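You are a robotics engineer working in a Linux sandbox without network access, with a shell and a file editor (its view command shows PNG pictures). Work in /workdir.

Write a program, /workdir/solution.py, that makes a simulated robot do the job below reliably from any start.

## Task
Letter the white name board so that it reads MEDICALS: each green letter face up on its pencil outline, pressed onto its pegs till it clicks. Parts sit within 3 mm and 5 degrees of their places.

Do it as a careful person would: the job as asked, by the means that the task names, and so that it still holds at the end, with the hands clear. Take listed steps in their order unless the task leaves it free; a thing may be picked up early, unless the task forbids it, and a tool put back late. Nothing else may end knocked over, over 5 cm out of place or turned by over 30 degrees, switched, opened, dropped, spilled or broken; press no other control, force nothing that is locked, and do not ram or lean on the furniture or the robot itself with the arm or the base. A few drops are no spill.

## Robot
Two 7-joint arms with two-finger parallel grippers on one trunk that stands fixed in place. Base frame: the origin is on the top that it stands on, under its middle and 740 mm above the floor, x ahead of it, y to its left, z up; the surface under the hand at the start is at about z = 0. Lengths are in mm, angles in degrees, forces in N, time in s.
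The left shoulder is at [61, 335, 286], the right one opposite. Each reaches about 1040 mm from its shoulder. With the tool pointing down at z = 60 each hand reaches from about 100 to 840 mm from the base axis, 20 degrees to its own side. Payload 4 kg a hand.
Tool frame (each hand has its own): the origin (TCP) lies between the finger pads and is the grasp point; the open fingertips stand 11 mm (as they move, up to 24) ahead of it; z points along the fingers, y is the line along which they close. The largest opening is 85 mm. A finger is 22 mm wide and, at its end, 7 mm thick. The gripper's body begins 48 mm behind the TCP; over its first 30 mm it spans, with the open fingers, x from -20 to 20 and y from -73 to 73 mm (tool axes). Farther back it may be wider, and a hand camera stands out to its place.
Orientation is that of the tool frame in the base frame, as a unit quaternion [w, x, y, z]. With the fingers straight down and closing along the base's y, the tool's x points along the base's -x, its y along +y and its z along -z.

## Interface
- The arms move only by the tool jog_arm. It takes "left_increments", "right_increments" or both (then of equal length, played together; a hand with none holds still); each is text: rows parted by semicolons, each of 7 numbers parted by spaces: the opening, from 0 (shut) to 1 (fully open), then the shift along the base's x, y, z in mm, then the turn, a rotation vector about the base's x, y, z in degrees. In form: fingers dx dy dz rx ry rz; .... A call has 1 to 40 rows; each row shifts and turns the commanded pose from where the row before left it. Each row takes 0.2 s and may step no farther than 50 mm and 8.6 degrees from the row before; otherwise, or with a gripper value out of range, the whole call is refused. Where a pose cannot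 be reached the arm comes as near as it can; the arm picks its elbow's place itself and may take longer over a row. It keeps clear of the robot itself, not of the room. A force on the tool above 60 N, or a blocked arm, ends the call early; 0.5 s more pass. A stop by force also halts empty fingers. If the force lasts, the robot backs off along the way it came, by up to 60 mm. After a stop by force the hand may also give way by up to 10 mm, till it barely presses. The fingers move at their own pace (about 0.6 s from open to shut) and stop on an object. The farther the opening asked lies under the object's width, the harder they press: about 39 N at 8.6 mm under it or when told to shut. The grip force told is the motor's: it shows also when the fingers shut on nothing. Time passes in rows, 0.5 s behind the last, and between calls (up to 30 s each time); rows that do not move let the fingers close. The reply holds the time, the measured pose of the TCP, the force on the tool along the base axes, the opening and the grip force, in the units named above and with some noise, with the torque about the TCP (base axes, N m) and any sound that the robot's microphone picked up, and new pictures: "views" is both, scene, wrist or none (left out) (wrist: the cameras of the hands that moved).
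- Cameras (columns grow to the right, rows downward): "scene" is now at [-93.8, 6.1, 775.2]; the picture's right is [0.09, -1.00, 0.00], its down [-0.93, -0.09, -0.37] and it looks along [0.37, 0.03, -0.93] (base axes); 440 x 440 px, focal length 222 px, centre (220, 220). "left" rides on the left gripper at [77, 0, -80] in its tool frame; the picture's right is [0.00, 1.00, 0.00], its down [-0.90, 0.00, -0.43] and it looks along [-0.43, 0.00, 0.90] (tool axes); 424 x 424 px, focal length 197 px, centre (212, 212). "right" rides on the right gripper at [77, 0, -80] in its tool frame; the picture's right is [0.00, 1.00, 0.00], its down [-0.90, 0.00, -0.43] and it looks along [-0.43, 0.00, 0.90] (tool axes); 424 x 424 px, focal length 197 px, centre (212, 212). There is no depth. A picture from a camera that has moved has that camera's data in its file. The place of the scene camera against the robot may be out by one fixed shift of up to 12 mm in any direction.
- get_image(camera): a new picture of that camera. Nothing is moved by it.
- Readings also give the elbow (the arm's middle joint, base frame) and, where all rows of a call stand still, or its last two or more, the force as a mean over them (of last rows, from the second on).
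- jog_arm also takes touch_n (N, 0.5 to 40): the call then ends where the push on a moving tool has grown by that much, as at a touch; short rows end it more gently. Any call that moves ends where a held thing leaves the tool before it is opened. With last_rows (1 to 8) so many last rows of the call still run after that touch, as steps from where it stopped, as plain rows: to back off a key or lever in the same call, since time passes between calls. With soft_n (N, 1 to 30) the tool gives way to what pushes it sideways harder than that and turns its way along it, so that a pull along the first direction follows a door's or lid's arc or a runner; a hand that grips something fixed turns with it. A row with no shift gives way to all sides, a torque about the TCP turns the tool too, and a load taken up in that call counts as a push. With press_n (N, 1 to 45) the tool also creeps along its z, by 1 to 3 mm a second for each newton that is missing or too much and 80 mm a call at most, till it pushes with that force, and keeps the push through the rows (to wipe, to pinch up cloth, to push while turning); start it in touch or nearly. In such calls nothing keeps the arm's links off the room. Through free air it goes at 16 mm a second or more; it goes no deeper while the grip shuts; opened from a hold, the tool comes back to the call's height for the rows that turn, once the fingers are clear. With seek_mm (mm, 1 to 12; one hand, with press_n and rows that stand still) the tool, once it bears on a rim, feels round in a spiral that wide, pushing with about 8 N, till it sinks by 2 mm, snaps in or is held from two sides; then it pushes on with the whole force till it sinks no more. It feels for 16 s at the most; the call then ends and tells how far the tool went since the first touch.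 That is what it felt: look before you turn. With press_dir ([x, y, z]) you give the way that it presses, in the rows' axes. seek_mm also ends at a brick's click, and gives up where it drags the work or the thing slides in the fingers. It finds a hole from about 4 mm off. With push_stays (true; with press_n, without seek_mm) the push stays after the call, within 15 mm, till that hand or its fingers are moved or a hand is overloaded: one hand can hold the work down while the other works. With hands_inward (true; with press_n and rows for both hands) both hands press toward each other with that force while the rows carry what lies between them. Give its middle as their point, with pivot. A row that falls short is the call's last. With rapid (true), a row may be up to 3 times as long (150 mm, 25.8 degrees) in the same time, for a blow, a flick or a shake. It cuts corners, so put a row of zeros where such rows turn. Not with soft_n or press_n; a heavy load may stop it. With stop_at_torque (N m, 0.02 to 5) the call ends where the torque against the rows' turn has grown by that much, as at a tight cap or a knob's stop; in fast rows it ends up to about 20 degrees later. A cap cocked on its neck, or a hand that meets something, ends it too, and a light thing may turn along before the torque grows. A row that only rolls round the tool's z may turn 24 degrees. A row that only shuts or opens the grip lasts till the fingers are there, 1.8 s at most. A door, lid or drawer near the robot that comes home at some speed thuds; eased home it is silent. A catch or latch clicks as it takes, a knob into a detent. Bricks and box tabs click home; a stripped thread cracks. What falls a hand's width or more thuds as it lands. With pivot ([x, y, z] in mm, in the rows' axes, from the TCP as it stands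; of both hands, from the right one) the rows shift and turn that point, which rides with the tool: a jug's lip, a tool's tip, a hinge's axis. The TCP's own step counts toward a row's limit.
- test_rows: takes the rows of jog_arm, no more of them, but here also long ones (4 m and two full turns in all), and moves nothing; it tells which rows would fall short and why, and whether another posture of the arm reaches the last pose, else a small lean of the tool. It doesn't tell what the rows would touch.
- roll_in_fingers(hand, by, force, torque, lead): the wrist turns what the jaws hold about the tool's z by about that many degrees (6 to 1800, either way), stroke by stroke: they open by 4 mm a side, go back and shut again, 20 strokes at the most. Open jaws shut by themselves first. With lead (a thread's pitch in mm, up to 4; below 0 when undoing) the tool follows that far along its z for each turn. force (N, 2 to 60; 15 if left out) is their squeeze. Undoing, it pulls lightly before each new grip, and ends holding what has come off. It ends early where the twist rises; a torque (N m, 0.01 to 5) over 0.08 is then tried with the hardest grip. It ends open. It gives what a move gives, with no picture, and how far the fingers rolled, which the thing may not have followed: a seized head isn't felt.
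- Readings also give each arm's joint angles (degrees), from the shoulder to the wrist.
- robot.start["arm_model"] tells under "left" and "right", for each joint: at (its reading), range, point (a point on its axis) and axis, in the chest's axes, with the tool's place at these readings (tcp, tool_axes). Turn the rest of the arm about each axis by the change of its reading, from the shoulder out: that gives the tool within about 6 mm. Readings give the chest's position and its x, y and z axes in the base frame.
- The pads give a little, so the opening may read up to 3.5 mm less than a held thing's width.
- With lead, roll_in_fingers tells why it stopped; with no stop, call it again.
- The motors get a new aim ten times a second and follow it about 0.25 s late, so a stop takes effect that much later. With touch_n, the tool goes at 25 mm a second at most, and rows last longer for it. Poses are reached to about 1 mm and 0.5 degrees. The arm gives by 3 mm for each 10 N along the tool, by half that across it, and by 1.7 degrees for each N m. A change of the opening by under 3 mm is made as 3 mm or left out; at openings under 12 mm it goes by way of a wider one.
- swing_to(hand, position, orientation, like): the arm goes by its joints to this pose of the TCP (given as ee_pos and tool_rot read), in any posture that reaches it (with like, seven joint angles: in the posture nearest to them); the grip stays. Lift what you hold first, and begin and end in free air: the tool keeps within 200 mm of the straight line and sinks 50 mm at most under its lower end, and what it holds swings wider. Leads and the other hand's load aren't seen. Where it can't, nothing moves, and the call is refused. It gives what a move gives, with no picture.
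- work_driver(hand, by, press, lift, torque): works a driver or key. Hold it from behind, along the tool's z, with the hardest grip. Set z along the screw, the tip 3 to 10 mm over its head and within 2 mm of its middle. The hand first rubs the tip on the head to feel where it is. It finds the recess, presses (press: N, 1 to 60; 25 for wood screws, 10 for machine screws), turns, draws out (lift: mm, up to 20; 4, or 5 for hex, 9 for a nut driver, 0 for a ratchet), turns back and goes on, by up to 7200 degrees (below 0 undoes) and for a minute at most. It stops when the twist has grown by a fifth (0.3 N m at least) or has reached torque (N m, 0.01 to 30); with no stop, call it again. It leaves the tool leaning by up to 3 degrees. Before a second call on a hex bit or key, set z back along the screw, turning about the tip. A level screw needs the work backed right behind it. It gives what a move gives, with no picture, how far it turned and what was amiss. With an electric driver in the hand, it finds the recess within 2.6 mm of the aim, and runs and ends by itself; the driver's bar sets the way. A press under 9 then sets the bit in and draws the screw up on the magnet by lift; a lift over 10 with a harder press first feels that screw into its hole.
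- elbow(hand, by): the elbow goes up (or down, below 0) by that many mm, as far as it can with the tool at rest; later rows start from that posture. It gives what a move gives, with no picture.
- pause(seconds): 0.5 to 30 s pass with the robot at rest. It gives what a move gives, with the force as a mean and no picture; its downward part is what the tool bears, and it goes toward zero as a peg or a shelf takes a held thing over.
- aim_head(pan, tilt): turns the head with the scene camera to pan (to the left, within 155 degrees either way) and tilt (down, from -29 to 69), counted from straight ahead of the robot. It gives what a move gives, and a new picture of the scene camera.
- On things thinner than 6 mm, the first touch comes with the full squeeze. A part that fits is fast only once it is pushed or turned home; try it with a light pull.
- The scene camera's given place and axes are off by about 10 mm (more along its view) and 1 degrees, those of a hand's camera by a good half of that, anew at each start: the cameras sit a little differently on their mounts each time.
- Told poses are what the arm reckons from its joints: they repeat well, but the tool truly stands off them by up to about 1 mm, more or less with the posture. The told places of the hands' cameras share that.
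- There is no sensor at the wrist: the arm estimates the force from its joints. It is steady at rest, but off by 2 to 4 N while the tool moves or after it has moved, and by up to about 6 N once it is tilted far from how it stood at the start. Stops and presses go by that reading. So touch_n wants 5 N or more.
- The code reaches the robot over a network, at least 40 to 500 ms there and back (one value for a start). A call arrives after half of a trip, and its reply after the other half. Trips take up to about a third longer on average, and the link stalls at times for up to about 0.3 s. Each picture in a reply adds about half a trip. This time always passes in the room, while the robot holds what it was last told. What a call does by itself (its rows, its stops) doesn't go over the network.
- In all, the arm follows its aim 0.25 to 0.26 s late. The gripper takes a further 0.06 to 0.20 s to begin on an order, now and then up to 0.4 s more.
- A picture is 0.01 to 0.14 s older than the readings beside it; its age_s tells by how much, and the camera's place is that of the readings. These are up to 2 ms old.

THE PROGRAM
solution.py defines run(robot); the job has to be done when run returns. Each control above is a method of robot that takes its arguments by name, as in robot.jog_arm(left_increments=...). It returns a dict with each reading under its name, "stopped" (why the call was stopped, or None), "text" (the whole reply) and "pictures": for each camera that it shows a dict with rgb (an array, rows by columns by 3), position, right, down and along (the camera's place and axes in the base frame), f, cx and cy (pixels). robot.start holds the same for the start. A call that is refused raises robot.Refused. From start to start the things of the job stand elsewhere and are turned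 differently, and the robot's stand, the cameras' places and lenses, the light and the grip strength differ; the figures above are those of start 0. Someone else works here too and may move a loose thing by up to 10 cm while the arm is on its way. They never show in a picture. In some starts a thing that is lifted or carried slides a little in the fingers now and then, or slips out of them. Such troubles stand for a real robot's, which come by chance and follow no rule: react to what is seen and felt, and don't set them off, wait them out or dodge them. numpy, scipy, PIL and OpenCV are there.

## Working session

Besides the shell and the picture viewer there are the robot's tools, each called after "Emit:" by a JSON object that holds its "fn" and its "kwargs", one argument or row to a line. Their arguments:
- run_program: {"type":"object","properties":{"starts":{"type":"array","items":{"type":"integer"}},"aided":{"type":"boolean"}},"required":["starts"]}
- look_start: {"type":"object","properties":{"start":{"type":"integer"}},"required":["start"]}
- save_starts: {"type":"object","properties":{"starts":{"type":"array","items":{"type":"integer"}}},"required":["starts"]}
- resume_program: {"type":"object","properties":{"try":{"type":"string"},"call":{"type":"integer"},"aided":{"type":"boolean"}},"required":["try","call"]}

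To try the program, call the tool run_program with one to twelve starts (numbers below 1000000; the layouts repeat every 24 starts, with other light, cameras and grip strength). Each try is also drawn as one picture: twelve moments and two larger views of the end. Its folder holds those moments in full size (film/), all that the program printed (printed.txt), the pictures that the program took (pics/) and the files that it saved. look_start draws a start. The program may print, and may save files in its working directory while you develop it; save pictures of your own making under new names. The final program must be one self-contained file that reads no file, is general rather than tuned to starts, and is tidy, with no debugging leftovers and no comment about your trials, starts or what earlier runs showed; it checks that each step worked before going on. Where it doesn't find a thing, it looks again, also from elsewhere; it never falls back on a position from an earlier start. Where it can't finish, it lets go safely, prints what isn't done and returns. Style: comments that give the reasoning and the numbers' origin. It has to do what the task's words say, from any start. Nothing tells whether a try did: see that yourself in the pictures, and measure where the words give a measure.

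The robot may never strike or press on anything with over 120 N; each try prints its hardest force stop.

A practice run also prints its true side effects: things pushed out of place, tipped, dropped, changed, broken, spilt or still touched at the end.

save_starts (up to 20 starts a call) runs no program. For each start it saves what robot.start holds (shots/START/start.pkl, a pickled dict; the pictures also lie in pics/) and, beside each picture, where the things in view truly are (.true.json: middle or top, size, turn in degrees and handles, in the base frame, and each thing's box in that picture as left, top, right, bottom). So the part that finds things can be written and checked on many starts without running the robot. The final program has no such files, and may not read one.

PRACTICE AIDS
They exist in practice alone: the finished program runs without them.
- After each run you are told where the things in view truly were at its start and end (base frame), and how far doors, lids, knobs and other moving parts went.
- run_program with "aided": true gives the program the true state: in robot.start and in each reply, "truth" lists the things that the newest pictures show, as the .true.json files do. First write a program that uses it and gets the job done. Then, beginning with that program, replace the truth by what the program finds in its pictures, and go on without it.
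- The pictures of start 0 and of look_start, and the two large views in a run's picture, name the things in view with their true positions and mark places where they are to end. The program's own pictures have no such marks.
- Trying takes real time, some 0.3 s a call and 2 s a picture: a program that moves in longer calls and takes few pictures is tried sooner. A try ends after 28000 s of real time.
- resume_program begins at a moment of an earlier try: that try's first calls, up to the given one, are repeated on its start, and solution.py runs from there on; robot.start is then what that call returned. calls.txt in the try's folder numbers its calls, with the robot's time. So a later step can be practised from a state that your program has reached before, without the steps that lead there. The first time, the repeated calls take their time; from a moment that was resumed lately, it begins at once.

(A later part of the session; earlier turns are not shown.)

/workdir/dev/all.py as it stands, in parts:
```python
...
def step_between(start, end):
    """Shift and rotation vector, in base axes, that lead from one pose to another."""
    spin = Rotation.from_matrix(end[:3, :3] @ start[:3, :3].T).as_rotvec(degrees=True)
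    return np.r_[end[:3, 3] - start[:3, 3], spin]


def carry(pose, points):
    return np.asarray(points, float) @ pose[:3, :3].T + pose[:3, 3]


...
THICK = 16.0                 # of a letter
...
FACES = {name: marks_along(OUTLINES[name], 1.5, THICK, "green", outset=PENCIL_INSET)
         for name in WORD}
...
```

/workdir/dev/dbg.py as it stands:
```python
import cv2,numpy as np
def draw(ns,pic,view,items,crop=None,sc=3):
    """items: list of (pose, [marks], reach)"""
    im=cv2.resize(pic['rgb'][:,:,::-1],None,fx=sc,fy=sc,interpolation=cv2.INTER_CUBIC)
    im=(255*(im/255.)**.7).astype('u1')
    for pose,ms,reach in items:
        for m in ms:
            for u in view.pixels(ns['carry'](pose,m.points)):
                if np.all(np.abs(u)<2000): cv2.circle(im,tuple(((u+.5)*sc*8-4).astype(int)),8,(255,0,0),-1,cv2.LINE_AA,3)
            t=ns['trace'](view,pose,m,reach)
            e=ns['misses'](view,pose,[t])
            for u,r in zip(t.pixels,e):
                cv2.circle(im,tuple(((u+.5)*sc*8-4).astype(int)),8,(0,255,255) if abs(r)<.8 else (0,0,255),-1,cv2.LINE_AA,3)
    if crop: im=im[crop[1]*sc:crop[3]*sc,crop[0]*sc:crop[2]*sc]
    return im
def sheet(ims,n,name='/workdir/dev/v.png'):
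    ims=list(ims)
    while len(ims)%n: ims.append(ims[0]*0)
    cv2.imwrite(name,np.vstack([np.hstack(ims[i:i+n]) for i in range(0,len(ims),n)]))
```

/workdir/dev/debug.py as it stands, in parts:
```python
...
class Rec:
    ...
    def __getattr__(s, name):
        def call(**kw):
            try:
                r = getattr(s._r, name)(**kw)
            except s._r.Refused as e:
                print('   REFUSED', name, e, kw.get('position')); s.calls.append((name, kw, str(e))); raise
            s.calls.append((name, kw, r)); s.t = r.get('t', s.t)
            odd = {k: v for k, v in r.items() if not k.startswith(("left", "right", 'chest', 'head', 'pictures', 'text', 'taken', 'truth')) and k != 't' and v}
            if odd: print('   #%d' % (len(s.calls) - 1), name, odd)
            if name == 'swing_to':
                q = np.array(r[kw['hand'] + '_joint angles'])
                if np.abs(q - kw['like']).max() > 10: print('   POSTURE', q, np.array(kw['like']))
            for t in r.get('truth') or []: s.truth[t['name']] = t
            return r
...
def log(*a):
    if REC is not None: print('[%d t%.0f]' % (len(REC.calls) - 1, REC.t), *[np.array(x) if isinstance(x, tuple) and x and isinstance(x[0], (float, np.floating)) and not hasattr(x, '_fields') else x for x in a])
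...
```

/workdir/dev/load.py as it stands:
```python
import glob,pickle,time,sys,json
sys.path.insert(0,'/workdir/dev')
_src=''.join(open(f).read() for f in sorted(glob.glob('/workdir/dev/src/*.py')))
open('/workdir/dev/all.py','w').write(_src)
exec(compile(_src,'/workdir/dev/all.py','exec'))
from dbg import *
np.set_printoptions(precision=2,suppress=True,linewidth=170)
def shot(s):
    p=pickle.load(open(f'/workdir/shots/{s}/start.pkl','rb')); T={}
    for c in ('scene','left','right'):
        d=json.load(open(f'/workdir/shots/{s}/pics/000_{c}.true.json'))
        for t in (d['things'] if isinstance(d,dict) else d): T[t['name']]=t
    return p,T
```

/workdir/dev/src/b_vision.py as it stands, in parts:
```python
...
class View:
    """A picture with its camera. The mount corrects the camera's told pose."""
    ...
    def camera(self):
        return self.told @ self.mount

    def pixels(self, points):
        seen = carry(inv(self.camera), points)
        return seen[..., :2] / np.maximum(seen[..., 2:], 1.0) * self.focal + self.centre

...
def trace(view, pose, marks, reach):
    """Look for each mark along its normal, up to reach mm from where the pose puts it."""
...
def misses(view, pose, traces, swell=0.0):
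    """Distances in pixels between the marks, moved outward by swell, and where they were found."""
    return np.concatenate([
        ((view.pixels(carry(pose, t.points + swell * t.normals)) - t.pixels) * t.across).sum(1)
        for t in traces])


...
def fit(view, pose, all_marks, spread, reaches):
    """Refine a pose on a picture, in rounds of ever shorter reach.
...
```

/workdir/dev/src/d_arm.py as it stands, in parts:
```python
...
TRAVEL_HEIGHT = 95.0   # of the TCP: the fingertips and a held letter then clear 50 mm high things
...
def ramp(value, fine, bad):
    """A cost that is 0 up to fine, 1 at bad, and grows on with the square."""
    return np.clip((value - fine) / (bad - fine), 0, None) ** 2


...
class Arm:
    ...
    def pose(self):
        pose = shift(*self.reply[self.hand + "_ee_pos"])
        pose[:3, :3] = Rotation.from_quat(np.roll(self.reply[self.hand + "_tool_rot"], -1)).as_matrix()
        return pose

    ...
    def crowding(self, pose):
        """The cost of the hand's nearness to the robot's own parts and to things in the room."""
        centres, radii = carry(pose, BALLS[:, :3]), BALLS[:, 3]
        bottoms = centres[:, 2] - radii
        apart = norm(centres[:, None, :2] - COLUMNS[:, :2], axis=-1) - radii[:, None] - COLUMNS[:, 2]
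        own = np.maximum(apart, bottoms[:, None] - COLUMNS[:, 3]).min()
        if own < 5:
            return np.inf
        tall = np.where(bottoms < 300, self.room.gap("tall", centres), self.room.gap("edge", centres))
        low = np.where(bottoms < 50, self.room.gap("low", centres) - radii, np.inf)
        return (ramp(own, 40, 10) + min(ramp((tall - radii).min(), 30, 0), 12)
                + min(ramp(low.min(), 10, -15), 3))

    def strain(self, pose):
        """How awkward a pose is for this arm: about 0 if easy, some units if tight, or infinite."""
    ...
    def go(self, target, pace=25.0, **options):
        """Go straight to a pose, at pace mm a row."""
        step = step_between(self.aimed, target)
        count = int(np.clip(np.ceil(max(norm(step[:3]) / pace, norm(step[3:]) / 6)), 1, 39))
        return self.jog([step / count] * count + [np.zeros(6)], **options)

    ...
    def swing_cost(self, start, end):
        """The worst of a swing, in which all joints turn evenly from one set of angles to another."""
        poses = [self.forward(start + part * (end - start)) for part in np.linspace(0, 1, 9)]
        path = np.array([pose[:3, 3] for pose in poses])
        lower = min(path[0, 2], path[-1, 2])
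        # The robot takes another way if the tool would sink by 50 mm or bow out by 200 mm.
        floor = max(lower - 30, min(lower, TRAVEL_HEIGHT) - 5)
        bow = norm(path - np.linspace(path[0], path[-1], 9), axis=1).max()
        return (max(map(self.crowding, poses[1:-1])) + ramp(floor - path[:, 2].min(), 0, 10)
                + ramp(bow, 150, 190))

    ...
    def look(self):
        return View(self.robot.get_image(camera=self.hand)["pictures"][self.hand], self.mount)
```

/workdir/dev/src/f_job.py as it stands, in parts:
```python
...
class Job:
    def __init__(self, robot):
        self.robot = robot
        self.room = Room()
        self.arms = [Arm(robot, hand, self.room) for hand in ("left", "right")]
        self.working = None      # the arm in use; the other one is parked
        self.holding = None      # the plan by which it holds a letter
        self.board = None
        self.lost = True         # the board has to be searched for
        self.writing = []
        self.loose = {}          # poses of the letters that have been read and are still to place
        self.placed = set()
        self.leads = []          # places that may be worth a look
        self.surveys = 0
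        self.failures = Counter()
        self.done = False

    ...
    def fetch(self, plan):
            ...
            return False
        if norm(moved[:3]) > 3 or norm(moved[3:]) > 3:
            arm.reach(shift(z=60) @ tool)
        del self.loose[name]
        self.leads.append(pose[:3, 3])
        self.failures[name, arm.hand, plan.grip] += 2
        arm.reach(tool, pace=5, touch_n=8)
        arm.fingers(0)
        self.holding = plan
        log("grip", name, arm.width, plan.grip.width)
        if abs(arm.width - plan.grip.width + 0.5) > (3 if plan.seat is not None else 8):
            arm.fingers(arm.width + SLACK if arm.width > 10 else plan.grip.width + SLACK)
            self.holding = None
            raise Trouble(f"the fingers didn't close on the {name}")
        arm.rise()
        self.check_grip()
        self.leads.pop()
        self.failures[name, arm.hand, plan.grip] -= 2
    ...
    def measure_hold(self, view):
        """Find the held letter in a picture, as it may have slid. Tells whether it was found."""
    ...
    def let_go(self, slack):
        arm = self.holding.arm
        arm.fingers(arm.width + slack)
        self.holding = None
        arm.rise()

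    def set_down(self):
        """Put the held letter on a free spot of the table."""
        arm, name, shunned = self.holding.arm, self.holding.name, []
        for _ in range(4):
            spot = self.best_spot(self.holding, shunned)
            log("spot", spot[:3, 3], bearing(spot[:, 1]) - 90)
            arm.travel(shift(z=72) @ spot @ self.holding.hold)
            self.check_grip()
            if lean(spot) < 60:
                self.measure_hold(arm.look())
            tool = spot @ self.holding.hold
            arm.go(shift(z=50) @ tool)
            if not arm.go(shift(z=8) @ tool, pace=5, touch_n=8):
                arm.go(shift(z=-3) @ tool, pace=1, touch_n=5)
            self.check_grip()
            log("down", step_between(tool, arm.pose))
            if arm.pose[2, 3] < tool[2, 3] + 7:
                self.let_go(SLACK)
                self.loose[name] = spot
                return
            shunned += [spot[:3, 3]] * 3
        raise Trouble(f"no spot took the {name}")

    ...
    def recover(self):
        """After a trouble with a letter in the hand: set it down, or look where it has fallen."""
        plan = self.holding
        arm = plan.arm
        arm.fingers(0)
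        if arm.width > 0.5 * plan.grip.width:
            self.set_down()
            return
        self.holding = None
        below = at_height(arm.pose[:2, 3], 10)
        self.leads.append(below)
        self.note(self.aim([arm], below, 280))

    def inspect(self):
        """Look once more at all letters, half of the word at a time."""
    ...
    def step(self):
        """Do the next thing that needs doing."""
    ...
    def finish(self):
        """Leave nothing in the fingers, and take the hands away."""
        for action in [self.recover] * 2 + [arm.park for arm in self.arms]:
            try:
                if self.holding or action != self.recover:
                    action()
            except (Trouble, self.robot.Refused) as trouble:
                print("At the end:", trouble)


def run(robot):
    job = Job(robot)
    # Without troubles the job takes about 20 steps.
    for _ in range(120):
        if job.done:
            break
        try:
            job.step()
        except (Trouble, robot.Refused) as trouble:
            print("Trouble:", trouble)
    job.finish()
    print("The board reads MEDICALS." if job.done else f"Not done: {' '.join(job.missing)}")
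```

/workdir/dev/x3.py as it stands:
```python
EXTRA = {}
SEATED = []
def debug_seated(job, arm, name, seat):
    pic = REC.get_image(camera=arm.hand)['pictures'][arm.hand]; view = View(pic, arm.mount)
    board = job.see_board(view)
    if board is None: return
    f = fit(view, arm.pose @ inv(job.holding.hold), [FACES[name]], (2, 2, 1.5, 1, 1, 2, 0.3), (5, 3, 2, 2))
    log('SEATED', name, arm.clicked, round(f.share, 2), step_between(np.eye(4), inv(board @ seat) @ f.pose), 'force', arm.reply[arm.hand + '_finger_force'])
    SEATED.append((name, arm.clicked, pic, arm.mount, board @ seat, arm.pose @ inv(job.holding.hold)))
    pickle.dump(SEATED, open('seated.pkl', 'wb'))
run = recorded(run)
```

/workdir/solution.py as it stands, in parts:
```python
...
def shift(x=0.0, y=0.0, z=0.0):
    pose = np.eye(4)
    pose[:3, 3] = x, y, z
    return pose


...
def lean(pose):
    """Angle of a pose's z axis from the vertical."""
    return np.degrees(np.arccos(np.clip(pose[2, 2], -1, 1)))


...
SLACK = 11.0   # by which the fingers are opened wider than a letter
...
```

```bash
cd /workdir; head -150 runs/009_start0/printed.txt | cut -c1-220
```

```text
[5 t20] board [  0.89   0.88 328.83] [-6.15  2.52  4.7  -0.33  0.52  0.87]
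[7 t25] board [  0.68   0.89 254.59] [-6.98 -0.14  5.35 -0.66 -0.01 -0.08]
[9 t31] board [  0.75   0.89 267.75] [11.18 -7.55  5.19  0.41  0.46  0.  ]
[9 t31] calibrated right [-2.22  6.13  6.89  0.45  0.41  0.1 ] [206.08 -38.28  18.     0.     0.   -83.11] 0.24123739326136326
[9 t31] read {'M': ([402.9, -131.9, 0.0], 0), 'I': ([356.2, -4.9, 6.5], 90)}
[9 t31] read {}
[9 t31] read {}
[11 t36] read {'C': ([356.6, -274.6, 0.0], 0), 'A': ([452.6, -247.6, 0.0], 0), 'M': ([401.7, -132.5, 0.0], 0)}
[11 t36] PLAN M right 0.71 Grip(x=0, y=0, heading=270, width=52, pressing=0) True tilt 0
[14 t40] read {'M': ([402.2, -132.5, 0.0], 0), 'I': ([356.6, -7.8, 6.5], 90)}
[14 t40] hover M [0.49 0.02 0.   0.   0.   0.07]
[16 t46] grip M 52.1 52
[19 t53] board [  0.43   0.81 245.49] [ 0.45 -0.64 -0.4   0.11  0.03  0.05]
[19 t53] hand M 0.81 [ 0.85 -0.67 -0.16 -0.19 -0.02 -0.68]
[19 t53] miss M [  1.65   0.02 -44.1    0.15   0.04  -0.28]
[21 t56] board [  0.25   0.89 109.53] [-0.03  0.04 -0.08  0.05  0.03 -0.03]
[21 t56] hand M 0.8 [-0.12  0.02  0.07  0.02 -0.07 -0.01]
[21 t56] miss M [ 0.62 -0.13  0.6  -0.02  0.11  0.15]
   #24 jog_arm {'stopped': "stopped in row 13 (right hand): the force on the tool changed by as much as was asked; the commanded pose now lies on the row's line, as far along as the tool got", 'stopped in row 13 (right h
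[24 t61] touch M [-0.12  0.23  1.    0.02 -0.11 -0.15] 3.4
[25 t62]    press -0.1 [-3.0, -1.5, 7.2] False
[26 t63]    press -0.2 [-3.4, -2.9, 11.4] False
[27 t65]    press -0.2 [-3.6, -4.2, 15.4] False
[28 t66]    press -0.3 [-3.8, -5.5, 19.5] False
[29 t68]    press -0.4 [-4.2, -6.8, 23.5] False
   #30 jog_arm {'heard': 'snap'}
[30 t69]    press -1.3 [-4.2, -7.5, 24.9] True
[32 t70] board [ 0.21  0.88 94.24] [ 0.11  0.15 -0.43  0.04  0.03 -0.  ]
[32 t70] SEATED M True 0.83 [-0.05 -0.   -0.   -0.06  0.08  0.09] force 38.9
[35 t74] board [  0.42   0.83 218.43] [-0.08  0.25 -0.13  0.07  0.05  0.01]
[35 t74] verify M False 0.9357798165137615 [-0.04 -0.03  0.26 -0.02  0.01 -0.03]
[38 t85] board [  0.42   0.89 223.07] [ 1.41  0.94  0.3  -0.21  0.04  0.04]
   #40 jog_arm {'stopped': "stopped in row 12 (right hand): the force on the tool changed by as much as was asked; the commanded pose now lies on the row's line, as far along as the tool got", 'stopped in row 12 (right h
[40 t91] face touch M [ 0.16  0.17  0.38 -0.01 -0.05  0.04] 2.1
[41 t92]    press -0.1 [-1.3, -1.1, 5.6] False
[42 t93]    press -0.2 [-1.6, -2.6, 9.9] False
[43 t95]    press -0.1 [-1.7, -3.7, 13.8] False
[44 t96]    press -0.2 [-2.0, -4.9, 17.8] False
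[45 t98]    press -0.2 [-2.2, -4.6, 21.1] False
[46 t99]    press 0.0 [-3.2, -5.4, 25.7] False
[47 t100]    press -0.1 [-3.3, -7.2, 29.0] False
[48 t102]    press -0.1 [-3.5, -6.9, 32.6] False
[49 t103]    press -0.2 [-3.6, -7.9, 36.5] False
[50 t104]    press -0.2 [-3.9, -9.2, 40.4] False
   #51 jog_arm {'stopped': 'stopped in row 5 (right hand): the held thing left the tool; the commanded pose is now the measured one', 'stopped in row 5 (right hand)': 'the held thing left the tool; the commanded pose is 
[54 t109] board [  0.41   0.91 213.16] [-0.15  0.18  0.43 -0.21  0.02 -0.03]
[54 t109] verify M True 0.926605504587156 [ 0.27  0.02  0.11 -0.06 -0.32  0.06]
[54 t109] PLAN C right 1.01 Grip(x=2.5, y=0, heading=180, width=54, pressing=0) True tilt 0
[57 t115] read {'C': ([356.2, -275.7, 0.0], 0)}
[57 t115] hover C [-0.38 -1.04  0.    0.    0.    0.07]
[59 t121] grip C 53.5 54
[62 t131] board [  0.63   0.94 320.19] [-2.4  -0.03 -0.15 -0.07 -0.07 -0.02]
[62 t131] hand C 0.89 [-0.03 -0.75  0.57  0.05 -0.29  0.21]
[62 t131] miss C [ -1.22   0.11 -44.02   0.29   0.15   0.16]
[64 t134] board [  0.5    0.87 259.64] [-0.03  0.18  0.06 -0.08  0.03 -0.03]
[64 t134] hand C 0.9 [ 0.04  0.02  0.22  0.1  -0.35  0.27]
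[64 t134] miss C [0.06 0.41 0.22 0.33 0.03 0.23]
   #67 jog_arm {'stopped': "stopped in row 7 (right hand): the force on the tool changed by as much as was asked; the commanded pose now lies on the row's line, as far along as the tool got", 'stopped in row 7 (right han
[67 t138] touch C [-0.36  0.19  6.48 -0.17 -0.02 -0.31] 1.8
   #68 jog_arm {'stopped': 'stopped in row 2 (right hand): it sank and bears again, or is held from two sides; the commanded pose is now the measured one', 'the right tool went since the first touch': [-2.6, -0.6, -5.6],
[68 t142] seek C [-2.66 -0.41  0.78  0.08 -0.08  0.34] 2.9 t: 142.3
[69 t144]    press -0.2 [-3.7, 1.3, 7.4] False
[70 t145]    press -0.4 [-3.9, 0.6, 12.9] False
   #71 jog_arm {'heard': 'snap'}
[71 t146]    press -1.1 [-3.2, 0.2, 16.3] True
[73 t147] board [  0.43   0.81 227.14] [-0.08  0.04  0.06 -0.1   0.    0.  ]
[73 t147] SEATED C True 0.87 [ 0.39 -0.02 -0.22 -0.   -0.52  0.55] force 38.7
[76 t151] board [  0.71   0.91 347.27] [-0.13 -0.3   0.06 -0.06 -0.17 -0.01]
[76 t151] verify C True 1.0 [0.03 0.12 0.22 0.07 0.12 0.2 ]
[76 t151] PLAN A right 1.35 Grip(x=-9, y=0, heading=180, width=54, pressing=0) True tilt -10
[79 t157] read {'A': ([451.7, -248.7, 0.0], 0)}
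[79 t157] hover A [-0.9  -1.12  0.    0.    0.    0.  ]
[81 t163] grip A 54.0 54
[84 t170] board [  0.42   0.88 208.9 ] [-0.26  0.04 -0.32 -0.08 -0.01  0.07]
[84 t170] hand A 0.96 [-1.66 -0.75  1.61  0.25 -0.54  0.16]
[84 t170] miss A [  0.56   1.86 -43.27   0.57  -0.27   0.32]
[86 t173] board [  0.32   0.75 135.37] [ 0.16  0.15  0.21 -0.04  0.01 -0.07]
[86 t173] hand A 0.97 [-0.36  0.09 -0.19 -0.27 -0.11 -0.04]
[86 t173] miss A [ 0.56  0.58  0.81  0.26  0.36 -0.36]
   #89 jog_arm {'stopped': "stopped in row 12 (right hand): the force on the tool changed by as much as was asked; the commanded pose now lies on the row's line, as far along as the tool got", 'stopped in row 12 (right h
[89 t178] touch A [-0.26 -0.98  0.19 -0.12  0.1  -0.09] 1.6
[90 t179]    press -0.2 [-1.6, -3.0, 6.9] False
[91 t180]    press -0.4 [-1.9, -3.7, 12.8] False
[92 t182]    press -0.5 [-1.9, -4.0, 15.5] False
   #93 jog_arm {'heard': 'snap'}
[93 t183]    press -1.6 [-1.5, -4.9, 18.0] True
[95 t184] board [  0.32   0.77 137.91] [-0.33  0.75 -0.14 -0.08  0.05 -0.02]
[95 t184] SEATED A True 0.97 [ 1.31 -0.11 -0.81 -0.05 -0.51 -0.16] force 38.5
[98 t188] board [  0.49   0.87 218.73] [ 0.11 -0.48 -0.21 -0.07 -0.02  0.01]
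[98 t188] verify A False 0.9854014598540146 [ 0.1  -0.29 -0.37 -0.24 -0.06 -0.11]
[101 t191] board [  0.49   0.77 222.07] [-0.06  0.08 -0.01 -0.06 -0.04  0.01]
   #103 jog_arm {'stopped': "stopped in row 11 (right hand): the force on the tool changed by as much as was asked; the commanded pose now lies on the row's line, as far along as the tool got", 'stopped in row 11 (right 
[103 t196] face touch A [ 0.08 -0.19 -0.07  0.22  0.05  0.1 ] 1.9
[104 t198]    press 0.0 [-3.1, 0.7, 7.6] False
[105 t199]    press -0.1 [-3.4, -0.1, 13.3] False
[106 t200]    press -0.2 [-3.6, -0.5, 18.2] False
[107 t202]    press -0.2 [-2.7, -1.4, 24.4] False
[108 t204]    press 0.0 [-2.2, -3.6, 29.4] False
[109 t205]    press 0.0 [-2.5, -4.6, 35.3] False
[110 t206]    press 0.0 [-2.8, -5.3, 41.0] False
   #111 jog_arm {'stopped': 'stopped in row 4 (right hand): the held thing left the tool; the commanded pose is now the measured one', 'stopped in row 4 (right hand)': 'the held thing left the tool; the commanded pose is
[114 t211] board [  0.58   0.86 250.  ] [ 0.09  0.31  0.19 -0.07 -0.06 -0.03]
[114 t211] verify A True 0.9781021897810219 [ 0.23 -0.27 -0.03 -0.51 -0.71  0.12]
[114 t211] PLAN I right 3.28 Grip(x=0, y=0, heading=0, width=54, pressing=inf) False tilt 60
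[117 t216] read {'I': ([354.4, -8.6, 6.5], 90)}
[117 t216] hover I [-2.16 -0.81  0.   -0.    0.    0.44]
[119 t221] grip I 54.0 54
[120 t223] spot [500.  25.   0.] 59.99999999999997
[120 t223] via right 57.66 0.01 0.3 [0. 0. 0. 0. 0. 0. 0.]
[123 t230] hand I 0.95 [ -5.97  -0.53  -9.95   4.71 -41.91  -2.16]
   #124 jog_arm {'stopped': 'stopped in row 9 (right hand): the arm was blocked (forearm on something outside); the commanded pose is now the measured one', 'hardest press of base, trunk or arm so far': '57 N', 'stops so
   #125 jog_arm {'stopped': 'stopped in row 3 (right hand): the arm was blocked (forearm on something outside); the commanded pose is now the measured one', 'hardest press of base, trunk or arm so far': '58 N', 'stops so
[125 t236] down [ 3.98 -3.78 68.38 -5.65  2.26  0.29]
[125 t236] spot [425.   0.   0.] 80.0
   #126 jog_arm {'hardest press of base, trunk or arm so far': '58 N', 'stops so far': 2}
[126 t237] via right 1.26 0.3 1.22 [ 20. -12.   0. -20.   0.  32.   0.]
   #127 swing_to {'hardest press of base, trunk or arm so far': '58 N', 'stops so far': 2}
   REFUSED swing_to it found no way there; nothing moved [420.6856678424623, -19.363993022601402, 83.61674837904062]
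[128 t239] via right 0.0 0.0 0.3 [0. 0. 0. 0. 0. 0. 0.]
   #129 swing_to {'hardest press of base, trunk or arm so far': '58 N', 'stops so far': 2}
   #130 swing_to {'stopped': 'stopped (right hand): the arm was blocked (forearm on something outside); the commanded pose is now the measured one', 'hardest press of base, trunk or arm so far': '69 N', 'stops so far': 3
   POSTURE [  8.   82.1  -4.  113.6  75.4 -95.4  26. ] [   3.72   87.79    0.    118.33   78.18 -108.92   24.74]
Trouble: the right arm was stopped on its way
   #131 jog_arm {'hardest press of base, trunk or arm so far': '69 N', 'stops so far': 3}
[131 t243] spot [475.  50.   0.] 80.0
   #132 jog_arm {'hardest press of base, trunk or arm so far': '69 N', 'stops so far': 3}
   #133 swing_to {'stopped': 'stopped (right hand): the arm was blocked (forearm on something outside); the commanded pose is now the measured one', 'hardest press of base, trunk or arm so far': '69 N', 'stops so far': 4
Trouble: the right arm was stopped on its way
   #134 jog_arm {'hardest press of base, trunk or arm so far': '69 N', 'stops so far': 4}
[134 t247] spot [525.  50.   0.] 80.0
   #135 swing_to {'stopped': 'stopped (right hand): the arm was blocked; the commanded pose is now the measured one', 'hardest press of base, trunk or arm so far': '69 N', 'stops so far': 5, 'stopped (right hand)': 'the 
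   POSTURE [   7.9   81.9   -4.4  111.6   71.  -101.3   16.3] [  10.15   83.61    0.    101.99   65.86 -104.22    3.83]
Trouble: the right arm was stopped on its way
   #136 jog_arm {'hardest press of base, trunk or arm so far': '69 N', 'stops so far': 5}
[136 t250] spot [500.  25.   0.] 80.0
   #137 swing_to {'stopped': 'stopped (right hand): the arm was blocked; the commanded pose is now the measured one', 'hardest press of base, trunk or arm so far': '69 N', 'stops so far': 6, 'stopped (right hand)': 'the 
Trouble: the right arm was stopped on its way
   #138 jog_arm {'hardest press of base, trunk or arm so far': '69 N', 'stops so far': 6}
[138 t252] spot [500.  50.   0.] 80.0
   #139 swing_to {'stopped': 'stopped (right hand): the arm was blocked; the commanded pose is now the measured one', 'hardest press of base, trunk or arm so far': '69 N', 'stops so far': 7, 'stopped (right hand)': 'the 
Trouble: the right arm was stopped on its way
   #140 jog_arm {'hardest press of base, trunk or arm so far': '69 N', 'stops so far': 7}
[140 t255] spot [500.  25.   0.] 80.0
   #141 swing_to {'stopped': 'stopped (right hand): the arm was blocked (forearm on something outside); the commanded pose is now the measured one', 'hardest press of base, trunk or arm so far': '69 N', 'stops so far': 8
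Trouble: the right arm was stopped on its way
   #142 jog_arm {'hardest press of base, trunk or arm so far': '69 N', 'stops so far': 8}
[142 t257] spot [500.  50.   0.] 80.0
   #143 swing_to {'stopped': 'stopped (right hand): the arm was blocked (forearm on something outside); the commanded pose is now the measured one', 'hardest press of base, trunk or arm so far': '69 N', 'stops so far': 9
Trouble: the right arm was stopped on its way
   #144 jog_arm {'hardest press of base, trunk or arm so far': '69 N', 'stops so far': 9}
```

View /workdir/runs/009_start0/film.png

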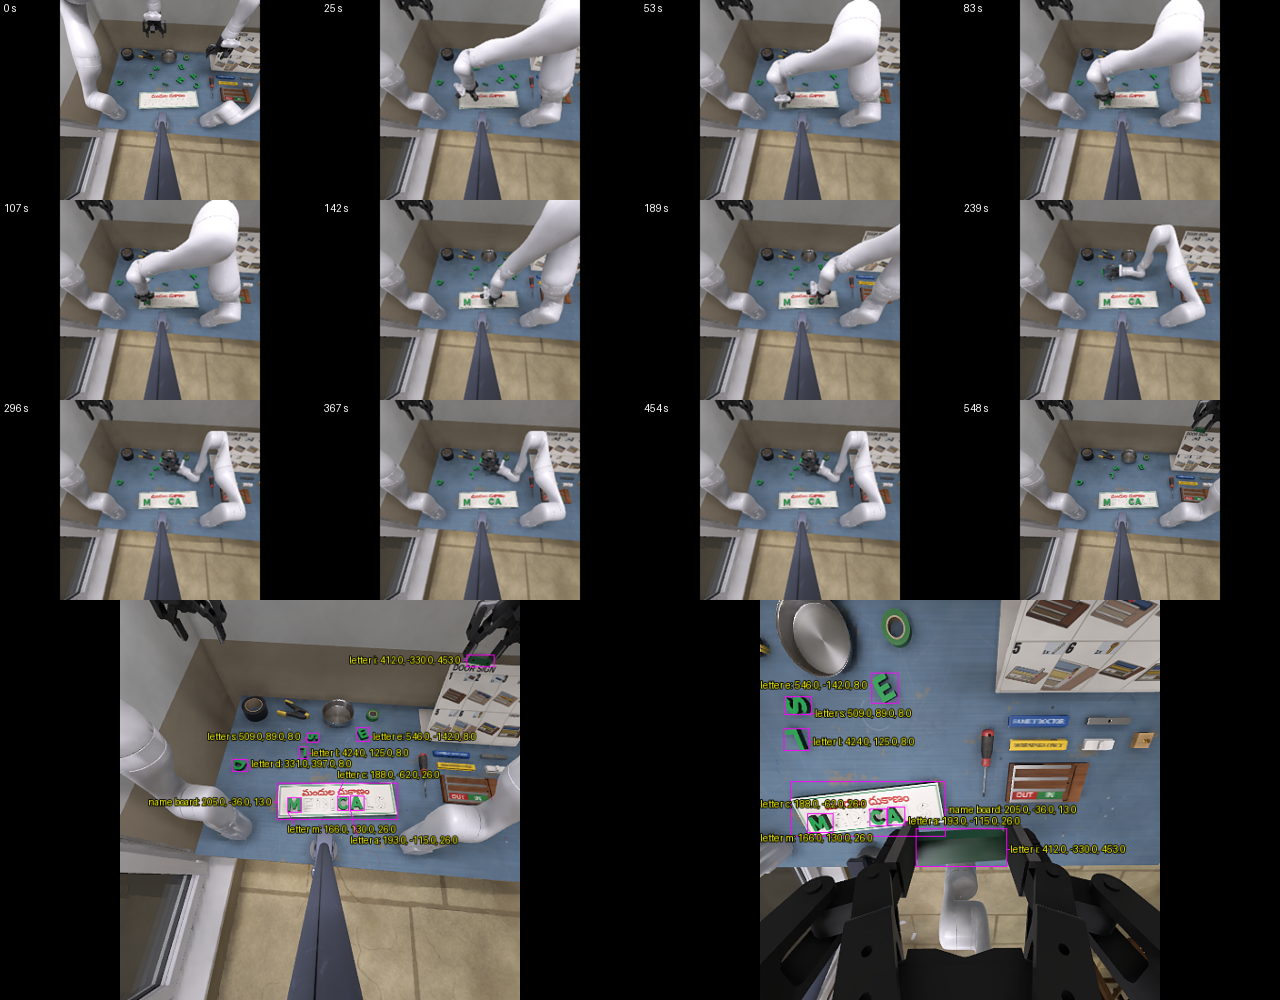

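```bash
cd /workdir; cat > dev/pics.py <<'EOF'
import sys,pickle,cv2,numpy as np
sys.path.insert(0,'/workdir/dev')
from dbg import sheet
C=pickle.load(open('runs/'+sys.argv[1]+'/calls.pkl','rb'))
ims=[]
for a in sys.argv[2:]:
    i=int(a)
    for cam,pic in C[i][2]['pictures'].items():
        im=cv2.resize(pic['rgb'][:,:,::-1],(700,700),interpolation=cv2.INTER_CUBIC); im=(255*(im/255.)**.75).astype('u1')
        cv2.putText(im,f'{i} {cam}',(5,20),0,.7,(0,255,255),2); ims.append(im)
sheet(ims,min(len(ims),3 if len(ims)!=4 else 2))
EOF
python3 dev/pics.py 009_start0 117 123 86 95; python3 - <<'EOF'
import pickle
C=pickle.load(open('/workdir/runs/009_start0/calls.pkl','rb'))
for i in range(114,124): print(i,C[i][0],[t for t in (C[i][2].get('truth') or []) if t['name']=='letter i'],C[i][2].get('right_ee_pos'))
print(C[68][2]['text'][:600])
EOF
```

```text
114 get_image [{'name': 'letter i', 'centre': [349.0, -5.0, 7.0], 'size': [13.0, 54.0, 16.0], 'yaw': 163.0, 'tilt': 90, 'foot_top_z': [0.0, 13.0]}] None
115 swing_to [{'name': 'letter i', 'centre': [349.0, -5.0, 7.0], 'size': [13.0, 54.0, 16.0], 'yaw': 163.0, 'tilt': 90, 'foot_top_z': [0.0, 13.0]}] [335.4, -1.7, 96.4]
116 jog_arm [{'name': 'letter i', 'centre': [349.0, -5.0, 7.0], 'size': [13.0, 54.0, 16.0], 'yaw': 163.0, 'tilt': 90, 'foot_top_z': [0.0, 13.0]}] [335.4, -1.7, 96.8]
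117 get_image [{'name': 'letter i', 'centre': [349.0, -5.0, 7.0], 'size': [13.0, 54.0, 16.0], 'yaw': 163.0, 'tilt': 90, 'foot_top_z': [0.0, 13.0]}] None
118 jog_arm [{'name': 'letter i', 'centre': [349.0, -5.0, 7.0], 'size': [13.0, 54.0, 16.0], 'yaw': 163.0, 'tilt': 90, 'foot_top_z': [0.0, 13.0]}] [334.1, -3.2, 24.7]
119 jog_arm [{'name': 'letter i', 'centre': [349.0, -7.0, 7.0], 'size': [13.0, 54.0, 16.0], 'yaw': 80.0, 'tilt': 90, 'foot_top_z': [0.0, 13.0]}] [334.1, -3.1, 25.0]
120 jog_arm [{'name': 'letter i', 'centre': [350.0, -8.0, 76.0], 'size': [13.0, 54.0, 16.0], 'yaw': 80.0, 'tilt': 90, 'foot_top_z': [70.0, 83.0]}] [334.6, -3.9, 94.9]
121 swing_to [{'name': 'letter i', 'centre': [371.0, 28.0, 11.0], 'size': [13.0, 54.0, 16.0], 'yaw': -111.0, 'tilt': 82, 'foot_top_z': [0.0, 23.0]}] [364.0, 28.7, 29.7]
122 swing_to [{'name': 'letter i', 'centre': [497.0, 18.0, 79.0], 'size': [13.0, 54.0, 16.0], 'yaw': -109.0, 'tilt': 43, 'foot_top_z': [65.0, 92.0]}] [491.4, 8.6, 94.1]
123 get_image [{'name': 'letter i', 'centre': [497.0, 18.0, 78.0], 'size': [13.0, 54.0, 16.0], 'yaw': -109.0, 'tilt': 43, 'foot_top_z': [65.0, 92.0]}] None
t: 142.3
left_ee_pos: [420.1, 329.8, 470.0]
left_tool_rot: [0.0, 1.0, -0.002, -0.001]
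left_contact_force: [-0.6, 0.1, 0.3]
left_mean force: [-0.57, 0.15, 0.29]
left_moment: [-0.22, -0.06, 0.07]
left_grip_width: 85.2
left_finger_force: 0.1
left_joint angles: [1.8, 7.5, 2.4, 68.4, -0.3, 104.2, 0.7]
left_elbow: [114.9, 334.0, 703.0]
right_ee_pos: [189.2, -66.0, 43.0]
right_tool_rot: [-0.003, 0.658, 0.753, 0.005]
right_contact_force: [-3.6, 1.8, 2.9]
right_mean force: [-3.38, 0.11, 8.82]
right_moment: [-0.19, -0.5, 0.17]
right_grip_width: 53.5
right_finger_force: 38.9
right_joint angles: [61.9, 28
```

View /workdir/dev/v.png

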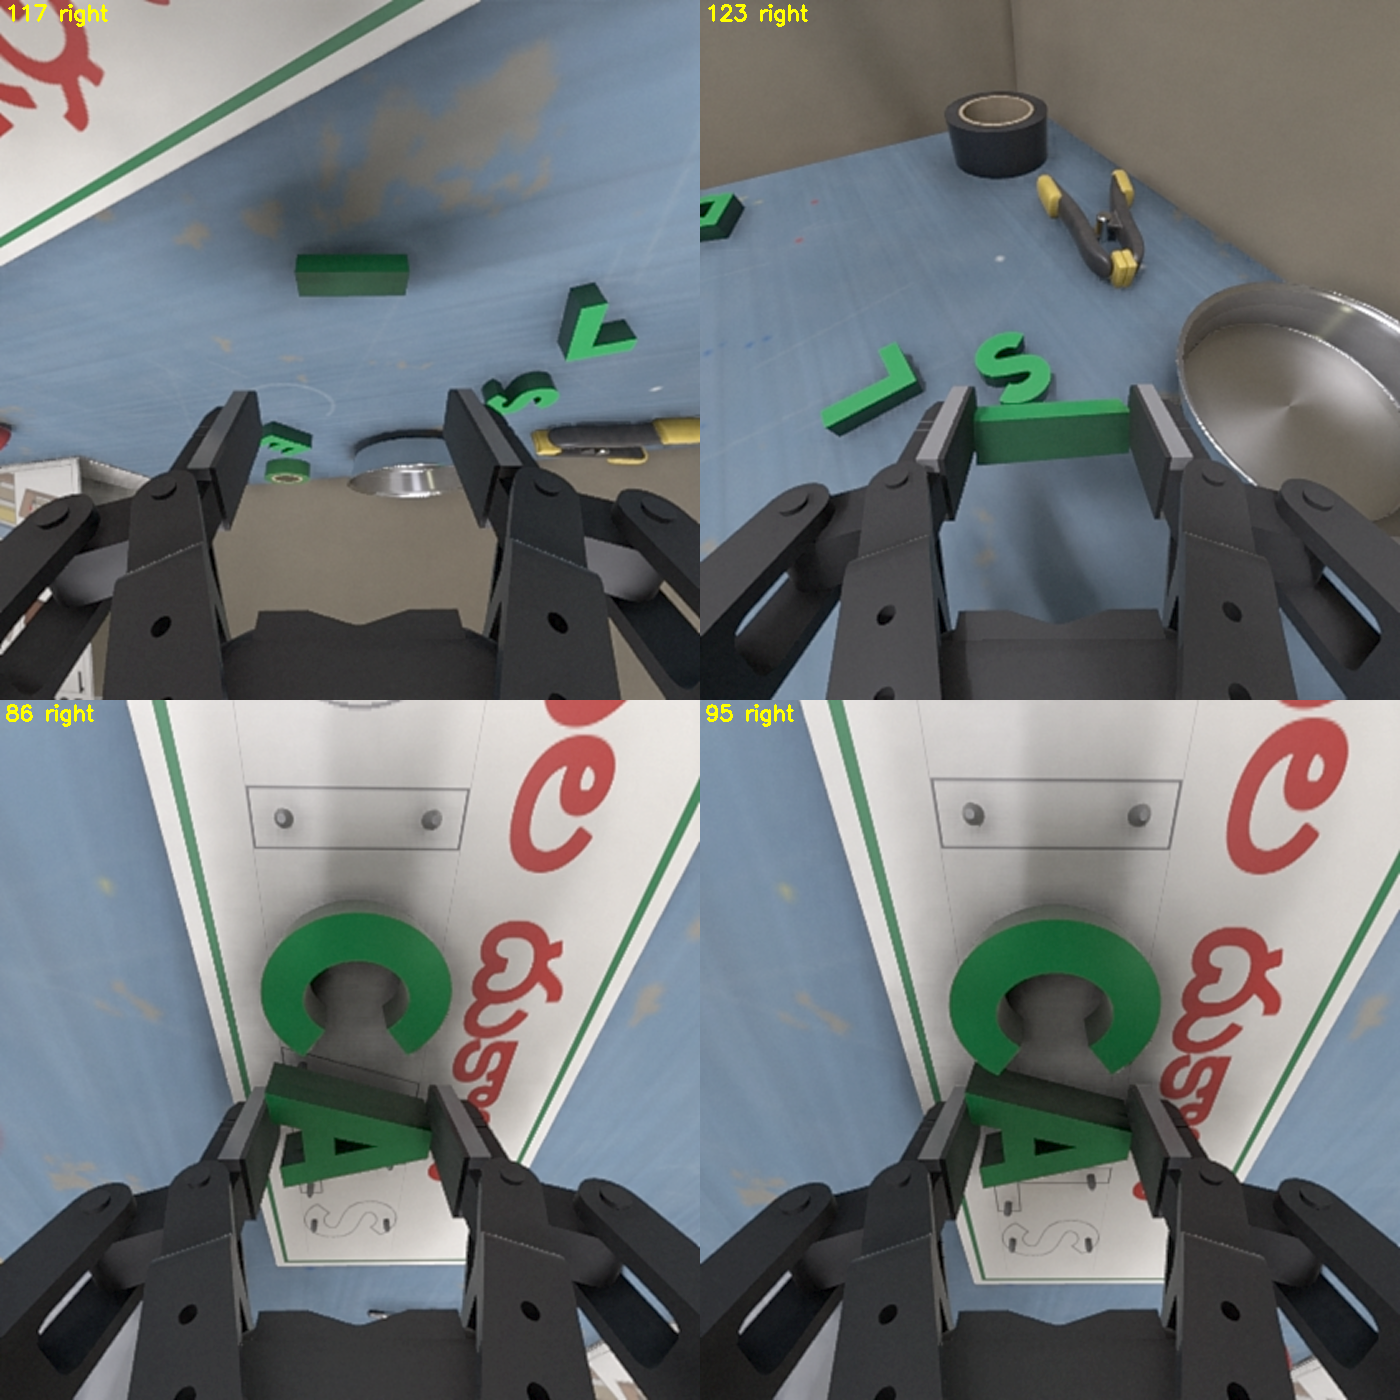

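```bash
cd /workdir; cat > dev/t13.py <<'EOF'
exec(open('dev/load.py').read())
D=[d for f in sys.argv[1:] for d in pickle.load(open(f'runs/{f}/seated.pkl','rb'))]
ims=[]
for name,clicked,pic,mount,seat,exp in D:
    v=View(pic,mount)
    for SHARP in (0,1):
        t=trace(v,seat,FACES[name],2); e0=misses(v,seat,[t]); e1=misses(v,seat,[t],1.0); d=-e0/(e1-e0)
        res={}
        for p,x,nn in zip(t.points,d,t.normals): res.setdefault(tuple(nn.round(2)[:2])+(round(float(p@nn),1),),[]).append((x,*p[:2]))
        f=fit(v,exp,[FACES[name]],(2,2,1.5,1,1,2,.3),(5,3,2,2))
        print(name,SHARP,step_between(np.eye(4),inv(seat)@f.pose),carry(inv(seat),v.camera[:3,3]))
        if name in 'AM': print('   ',' '.join('(%.0f,%.0f):%+.2f'%(*np.mean(l,0)[1:],np.median(np.array(l)[:,0])) for k,l in res.items()))
    c=v.pixels(carry(seat,(0,0,THICK))).astype(int)
    ims.append(draw(globals(),pic,v,[(seat,[FACES[name]],2)],(c[0]-60,c[1]-60,c[0]+60,c[1]+60),6))
sheet(ims,3)
EOF
python3 dev/t13.py 009_start0
```

```text
M 0 [-0.03 -0.14 -0.22 -0.43 -0.06  0.02] [  1.   -67.63 100.83]
    (0,-19):+0.31 (9,-6):+0.19 (14,-10):+0.09 (-0,-27):+0.04 (26,0):-0.04 (-0,27):-0.24 (6,13):+0.02 (-6,13):-0.07 (-26,-2):-0.06 (-14,-10):+0.05 (-9,-6):+0.32
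M 1 [-0.05 -0.   -0.   -0.06  0.08  0.09] [  1.   -67.63 100.83]
    (0,-19):+0.31 (9,-6):+0.15 (14,-10):+0.10 (-0,-27):+0.06 (26,0):+0.04 (-0,27):+0.08 (6,13):+0.18 (-6,13):+0.08 (-26,-2):+0.19 (-14,-10):+0.10 (-9,-6):+0.20
C 0 [-0.22 -0.07 -0.02  0.06  0.67  0.63] [-64.47  -2.81 101.72]
C 1 [ 0.39 -0.02 -0.22 -0.   -0.52  0.55] [-64.47  -2.81 101.72]
A 0 [ 1.71 -0.   -1.52  0.37  0.02  0.33] [-91.15  -1.86  89.71]
    (10,-22):+0.32 (-0,-27):-0.29 (16,0):-0.18 (0,27):-0.26 (-16,0):+0.13 (-10,-22):+0.13 (-0,-17):+0.29 (0,-7):+0.31 (-3,1):+0.88 (3,1):+0.38
A 1 [ 1.31 -0.11 -0.81 -0.05 -0.51 -0.16] [-91.15  -1.86  89.71]
    (10,-22):+0.04 (-0,-27):+0.04 (16,0):+0.21 (0,27):-0.45 (-16,0):-0.05 (-10,-22):+0.28 (-0,-17):+0.09 (0,-7):+0.04 (-3,1):+0.34 (3,1):-0.05
```

View /workdir/dev/v.png

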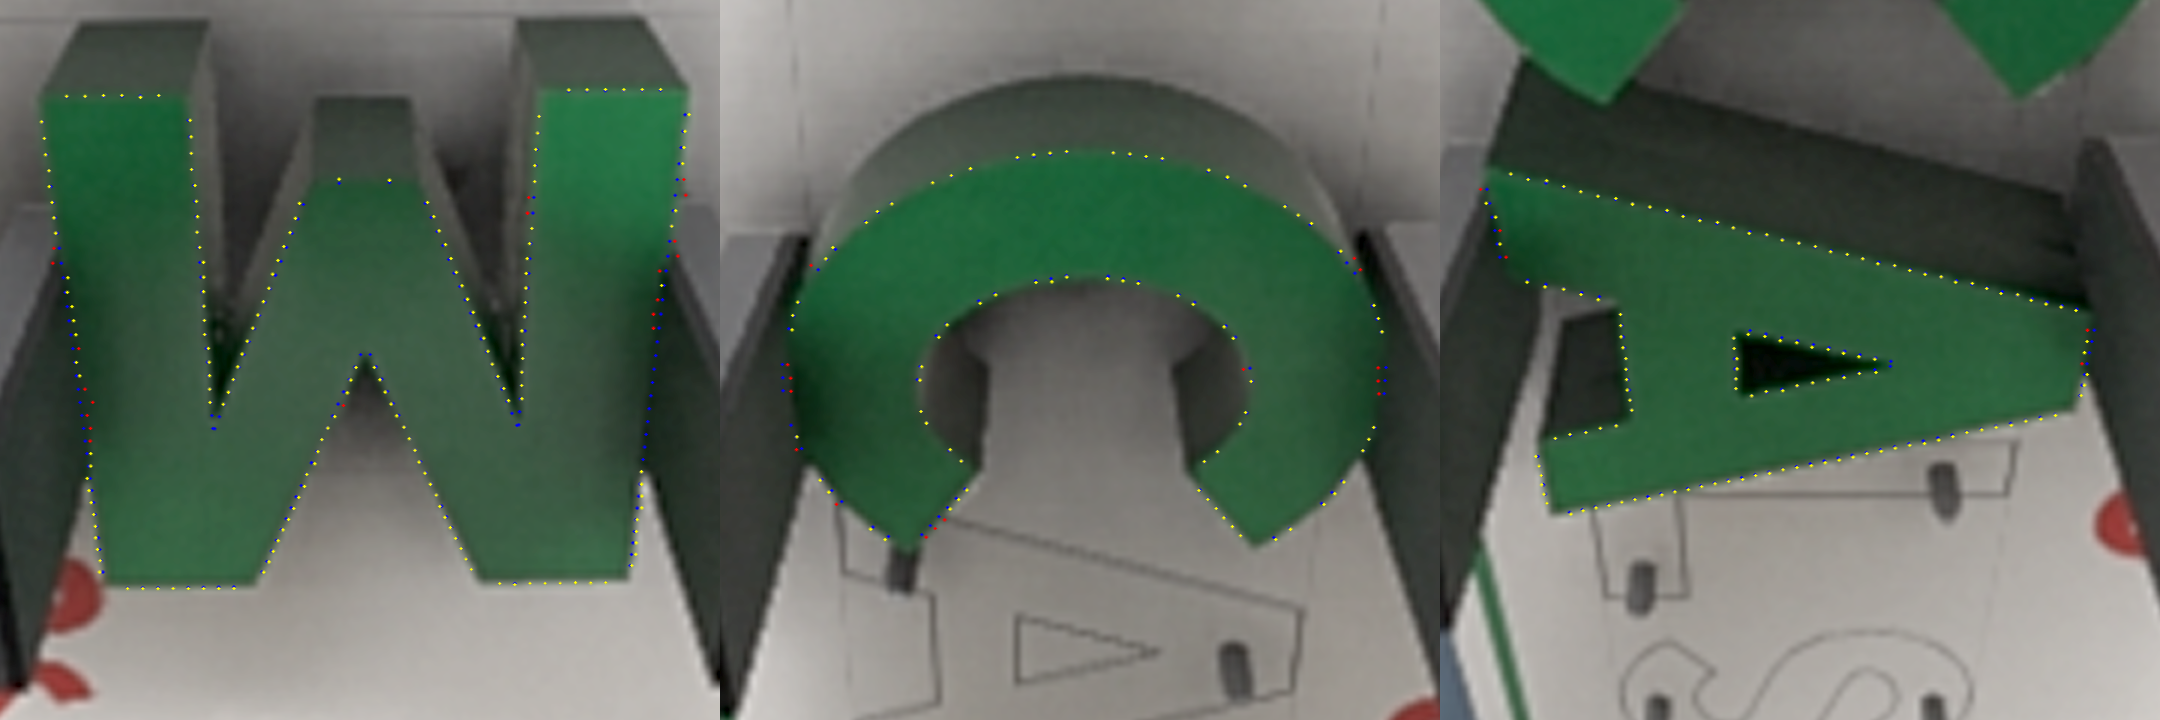

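```bash
cd /workdir; python3 - <<'EOF'
s=open('dev/src/d_arm.py').read()
s=s.replace('''        if own < 5:
            return np.inf
''','''        if own < 5 or bottoms.min() < 10:
            return np.inf
''')
s=s.replace('''        lower = min(path[0, 2], path[-1, 2])
        # The robot takes another way if the tool would sink by 50 mm or bow out by 200 mm.
        floor = max(lower - 30, min(lower, TRAVEL_HEIGHT) - 5)
''','''        # The robot takes another way if the tool would sink by 50 mm or bow out by 200 mm.
        floor = max(min(path[0, 2], path[-1, 2]) - 30, TRAVEL_HEIGHT - 10)
''')
s=s.replace("ramp(floor - path[:, 2].min(), 0, 10)","ramp(floor - path[1:-1, 2].min(), 0, 10)")
open('dev/src/d_arm.py','w').write(s)

s=open('dev/src/f_job.py').read()
old=s[s.index('            if lean(spot) < 60:\n                self.measure_hold'):s.index('            arm.go(shift(z=50) @ tool)')]
s=s.replace(old,'''            tool = spot @ self.holding.hold
            if lean(spot) < 60 and self.measure_hold(arm.look()):
                # A letter that has turned too far to be laid flat is left to tip over by itself.
                if np.isfinite(arm.strain(spot @ self.holding.hold)):
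                    tool = spot @ self.holding.hold
                else:
                    self.holding = self.holding._replace(hold=inv(spot) @ tool)
''')
s=s.replace('''        if arm.width > 0.5 * plan.grip.width:
            self.set_down()
            return
        self.holding = None
''','''        if arm.width > 0.5 * plan.grip.width:
            self.setbacks += 1
            if self.setbacks < 3:
                return self.set_down()
            # No spot will do, so the letter is laid on whatever is below it.
            arm.go(shift(z=-arm.pose[2, 3]) @ arm.pose, pace=5, touch_n=6)
            self.let_go(SLACK)
        self.holding = None
''')
s=s.replace('''        self.holding = plan
        log("grip"''','''        self.holding, self.setbacks = plan, 0
        log("grip"''')
s=s.replace('''        self.board = None
        self.lost''','''        self.setbacks = 0        # troubles since it took that letter
        self.board = None
        self.lost''')
s=s.replace("for action in [self.recover] * 2 +","for action in [self.recover] * 3 +")
s=s.replace('''    job = Job(robot)
    # Without troubles the job takes about 20 steps.
    for _ in range(120):
        if job.done:
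            break
        try:
            job.step()
        except (Trouble, robot.Refused) as trouble:
            print("Trouble:", trouble)
''','''    job, troubles = Job(robot), 0
    # Without troubles the job takes about 20 steps.
    for _ in range(120):
        if job.done or troubles > 20:
            break
        try:
            job.step()
        except (Trouble, robot.Refused) as trouble:
            print("Trouble:", trouble)
            troubles += 1
''')
open('dev/src/f_job.py','w').write(s)
s=open('dev/debug.py').read()
s=s.replace("""'text', 'taken', 'truth'))""","""'text', 'taken', 'truth', 'stopped in', 'stopped (', 'stops so'))""")
s=s.replace("            if odd: print","            if 'changed by as much' in (odd.get('stopped') or ''): odd['stopped'] = 'touch'\n            if odd and odd != {'stopped': 'touch'}: print")
open('dev/debug.py','w').write(s)
EOF
cat > dev/x4.py <<'EOF'
EXTRA.update({'L': (1.5, -1.5), 'E': (0, 1.6)})
EOF
cat dev/src/*.py dev/debug.py dev/x3.py dev/x4.py > solution.py; python3 -c "import solution"
```

```text
(no output)
```

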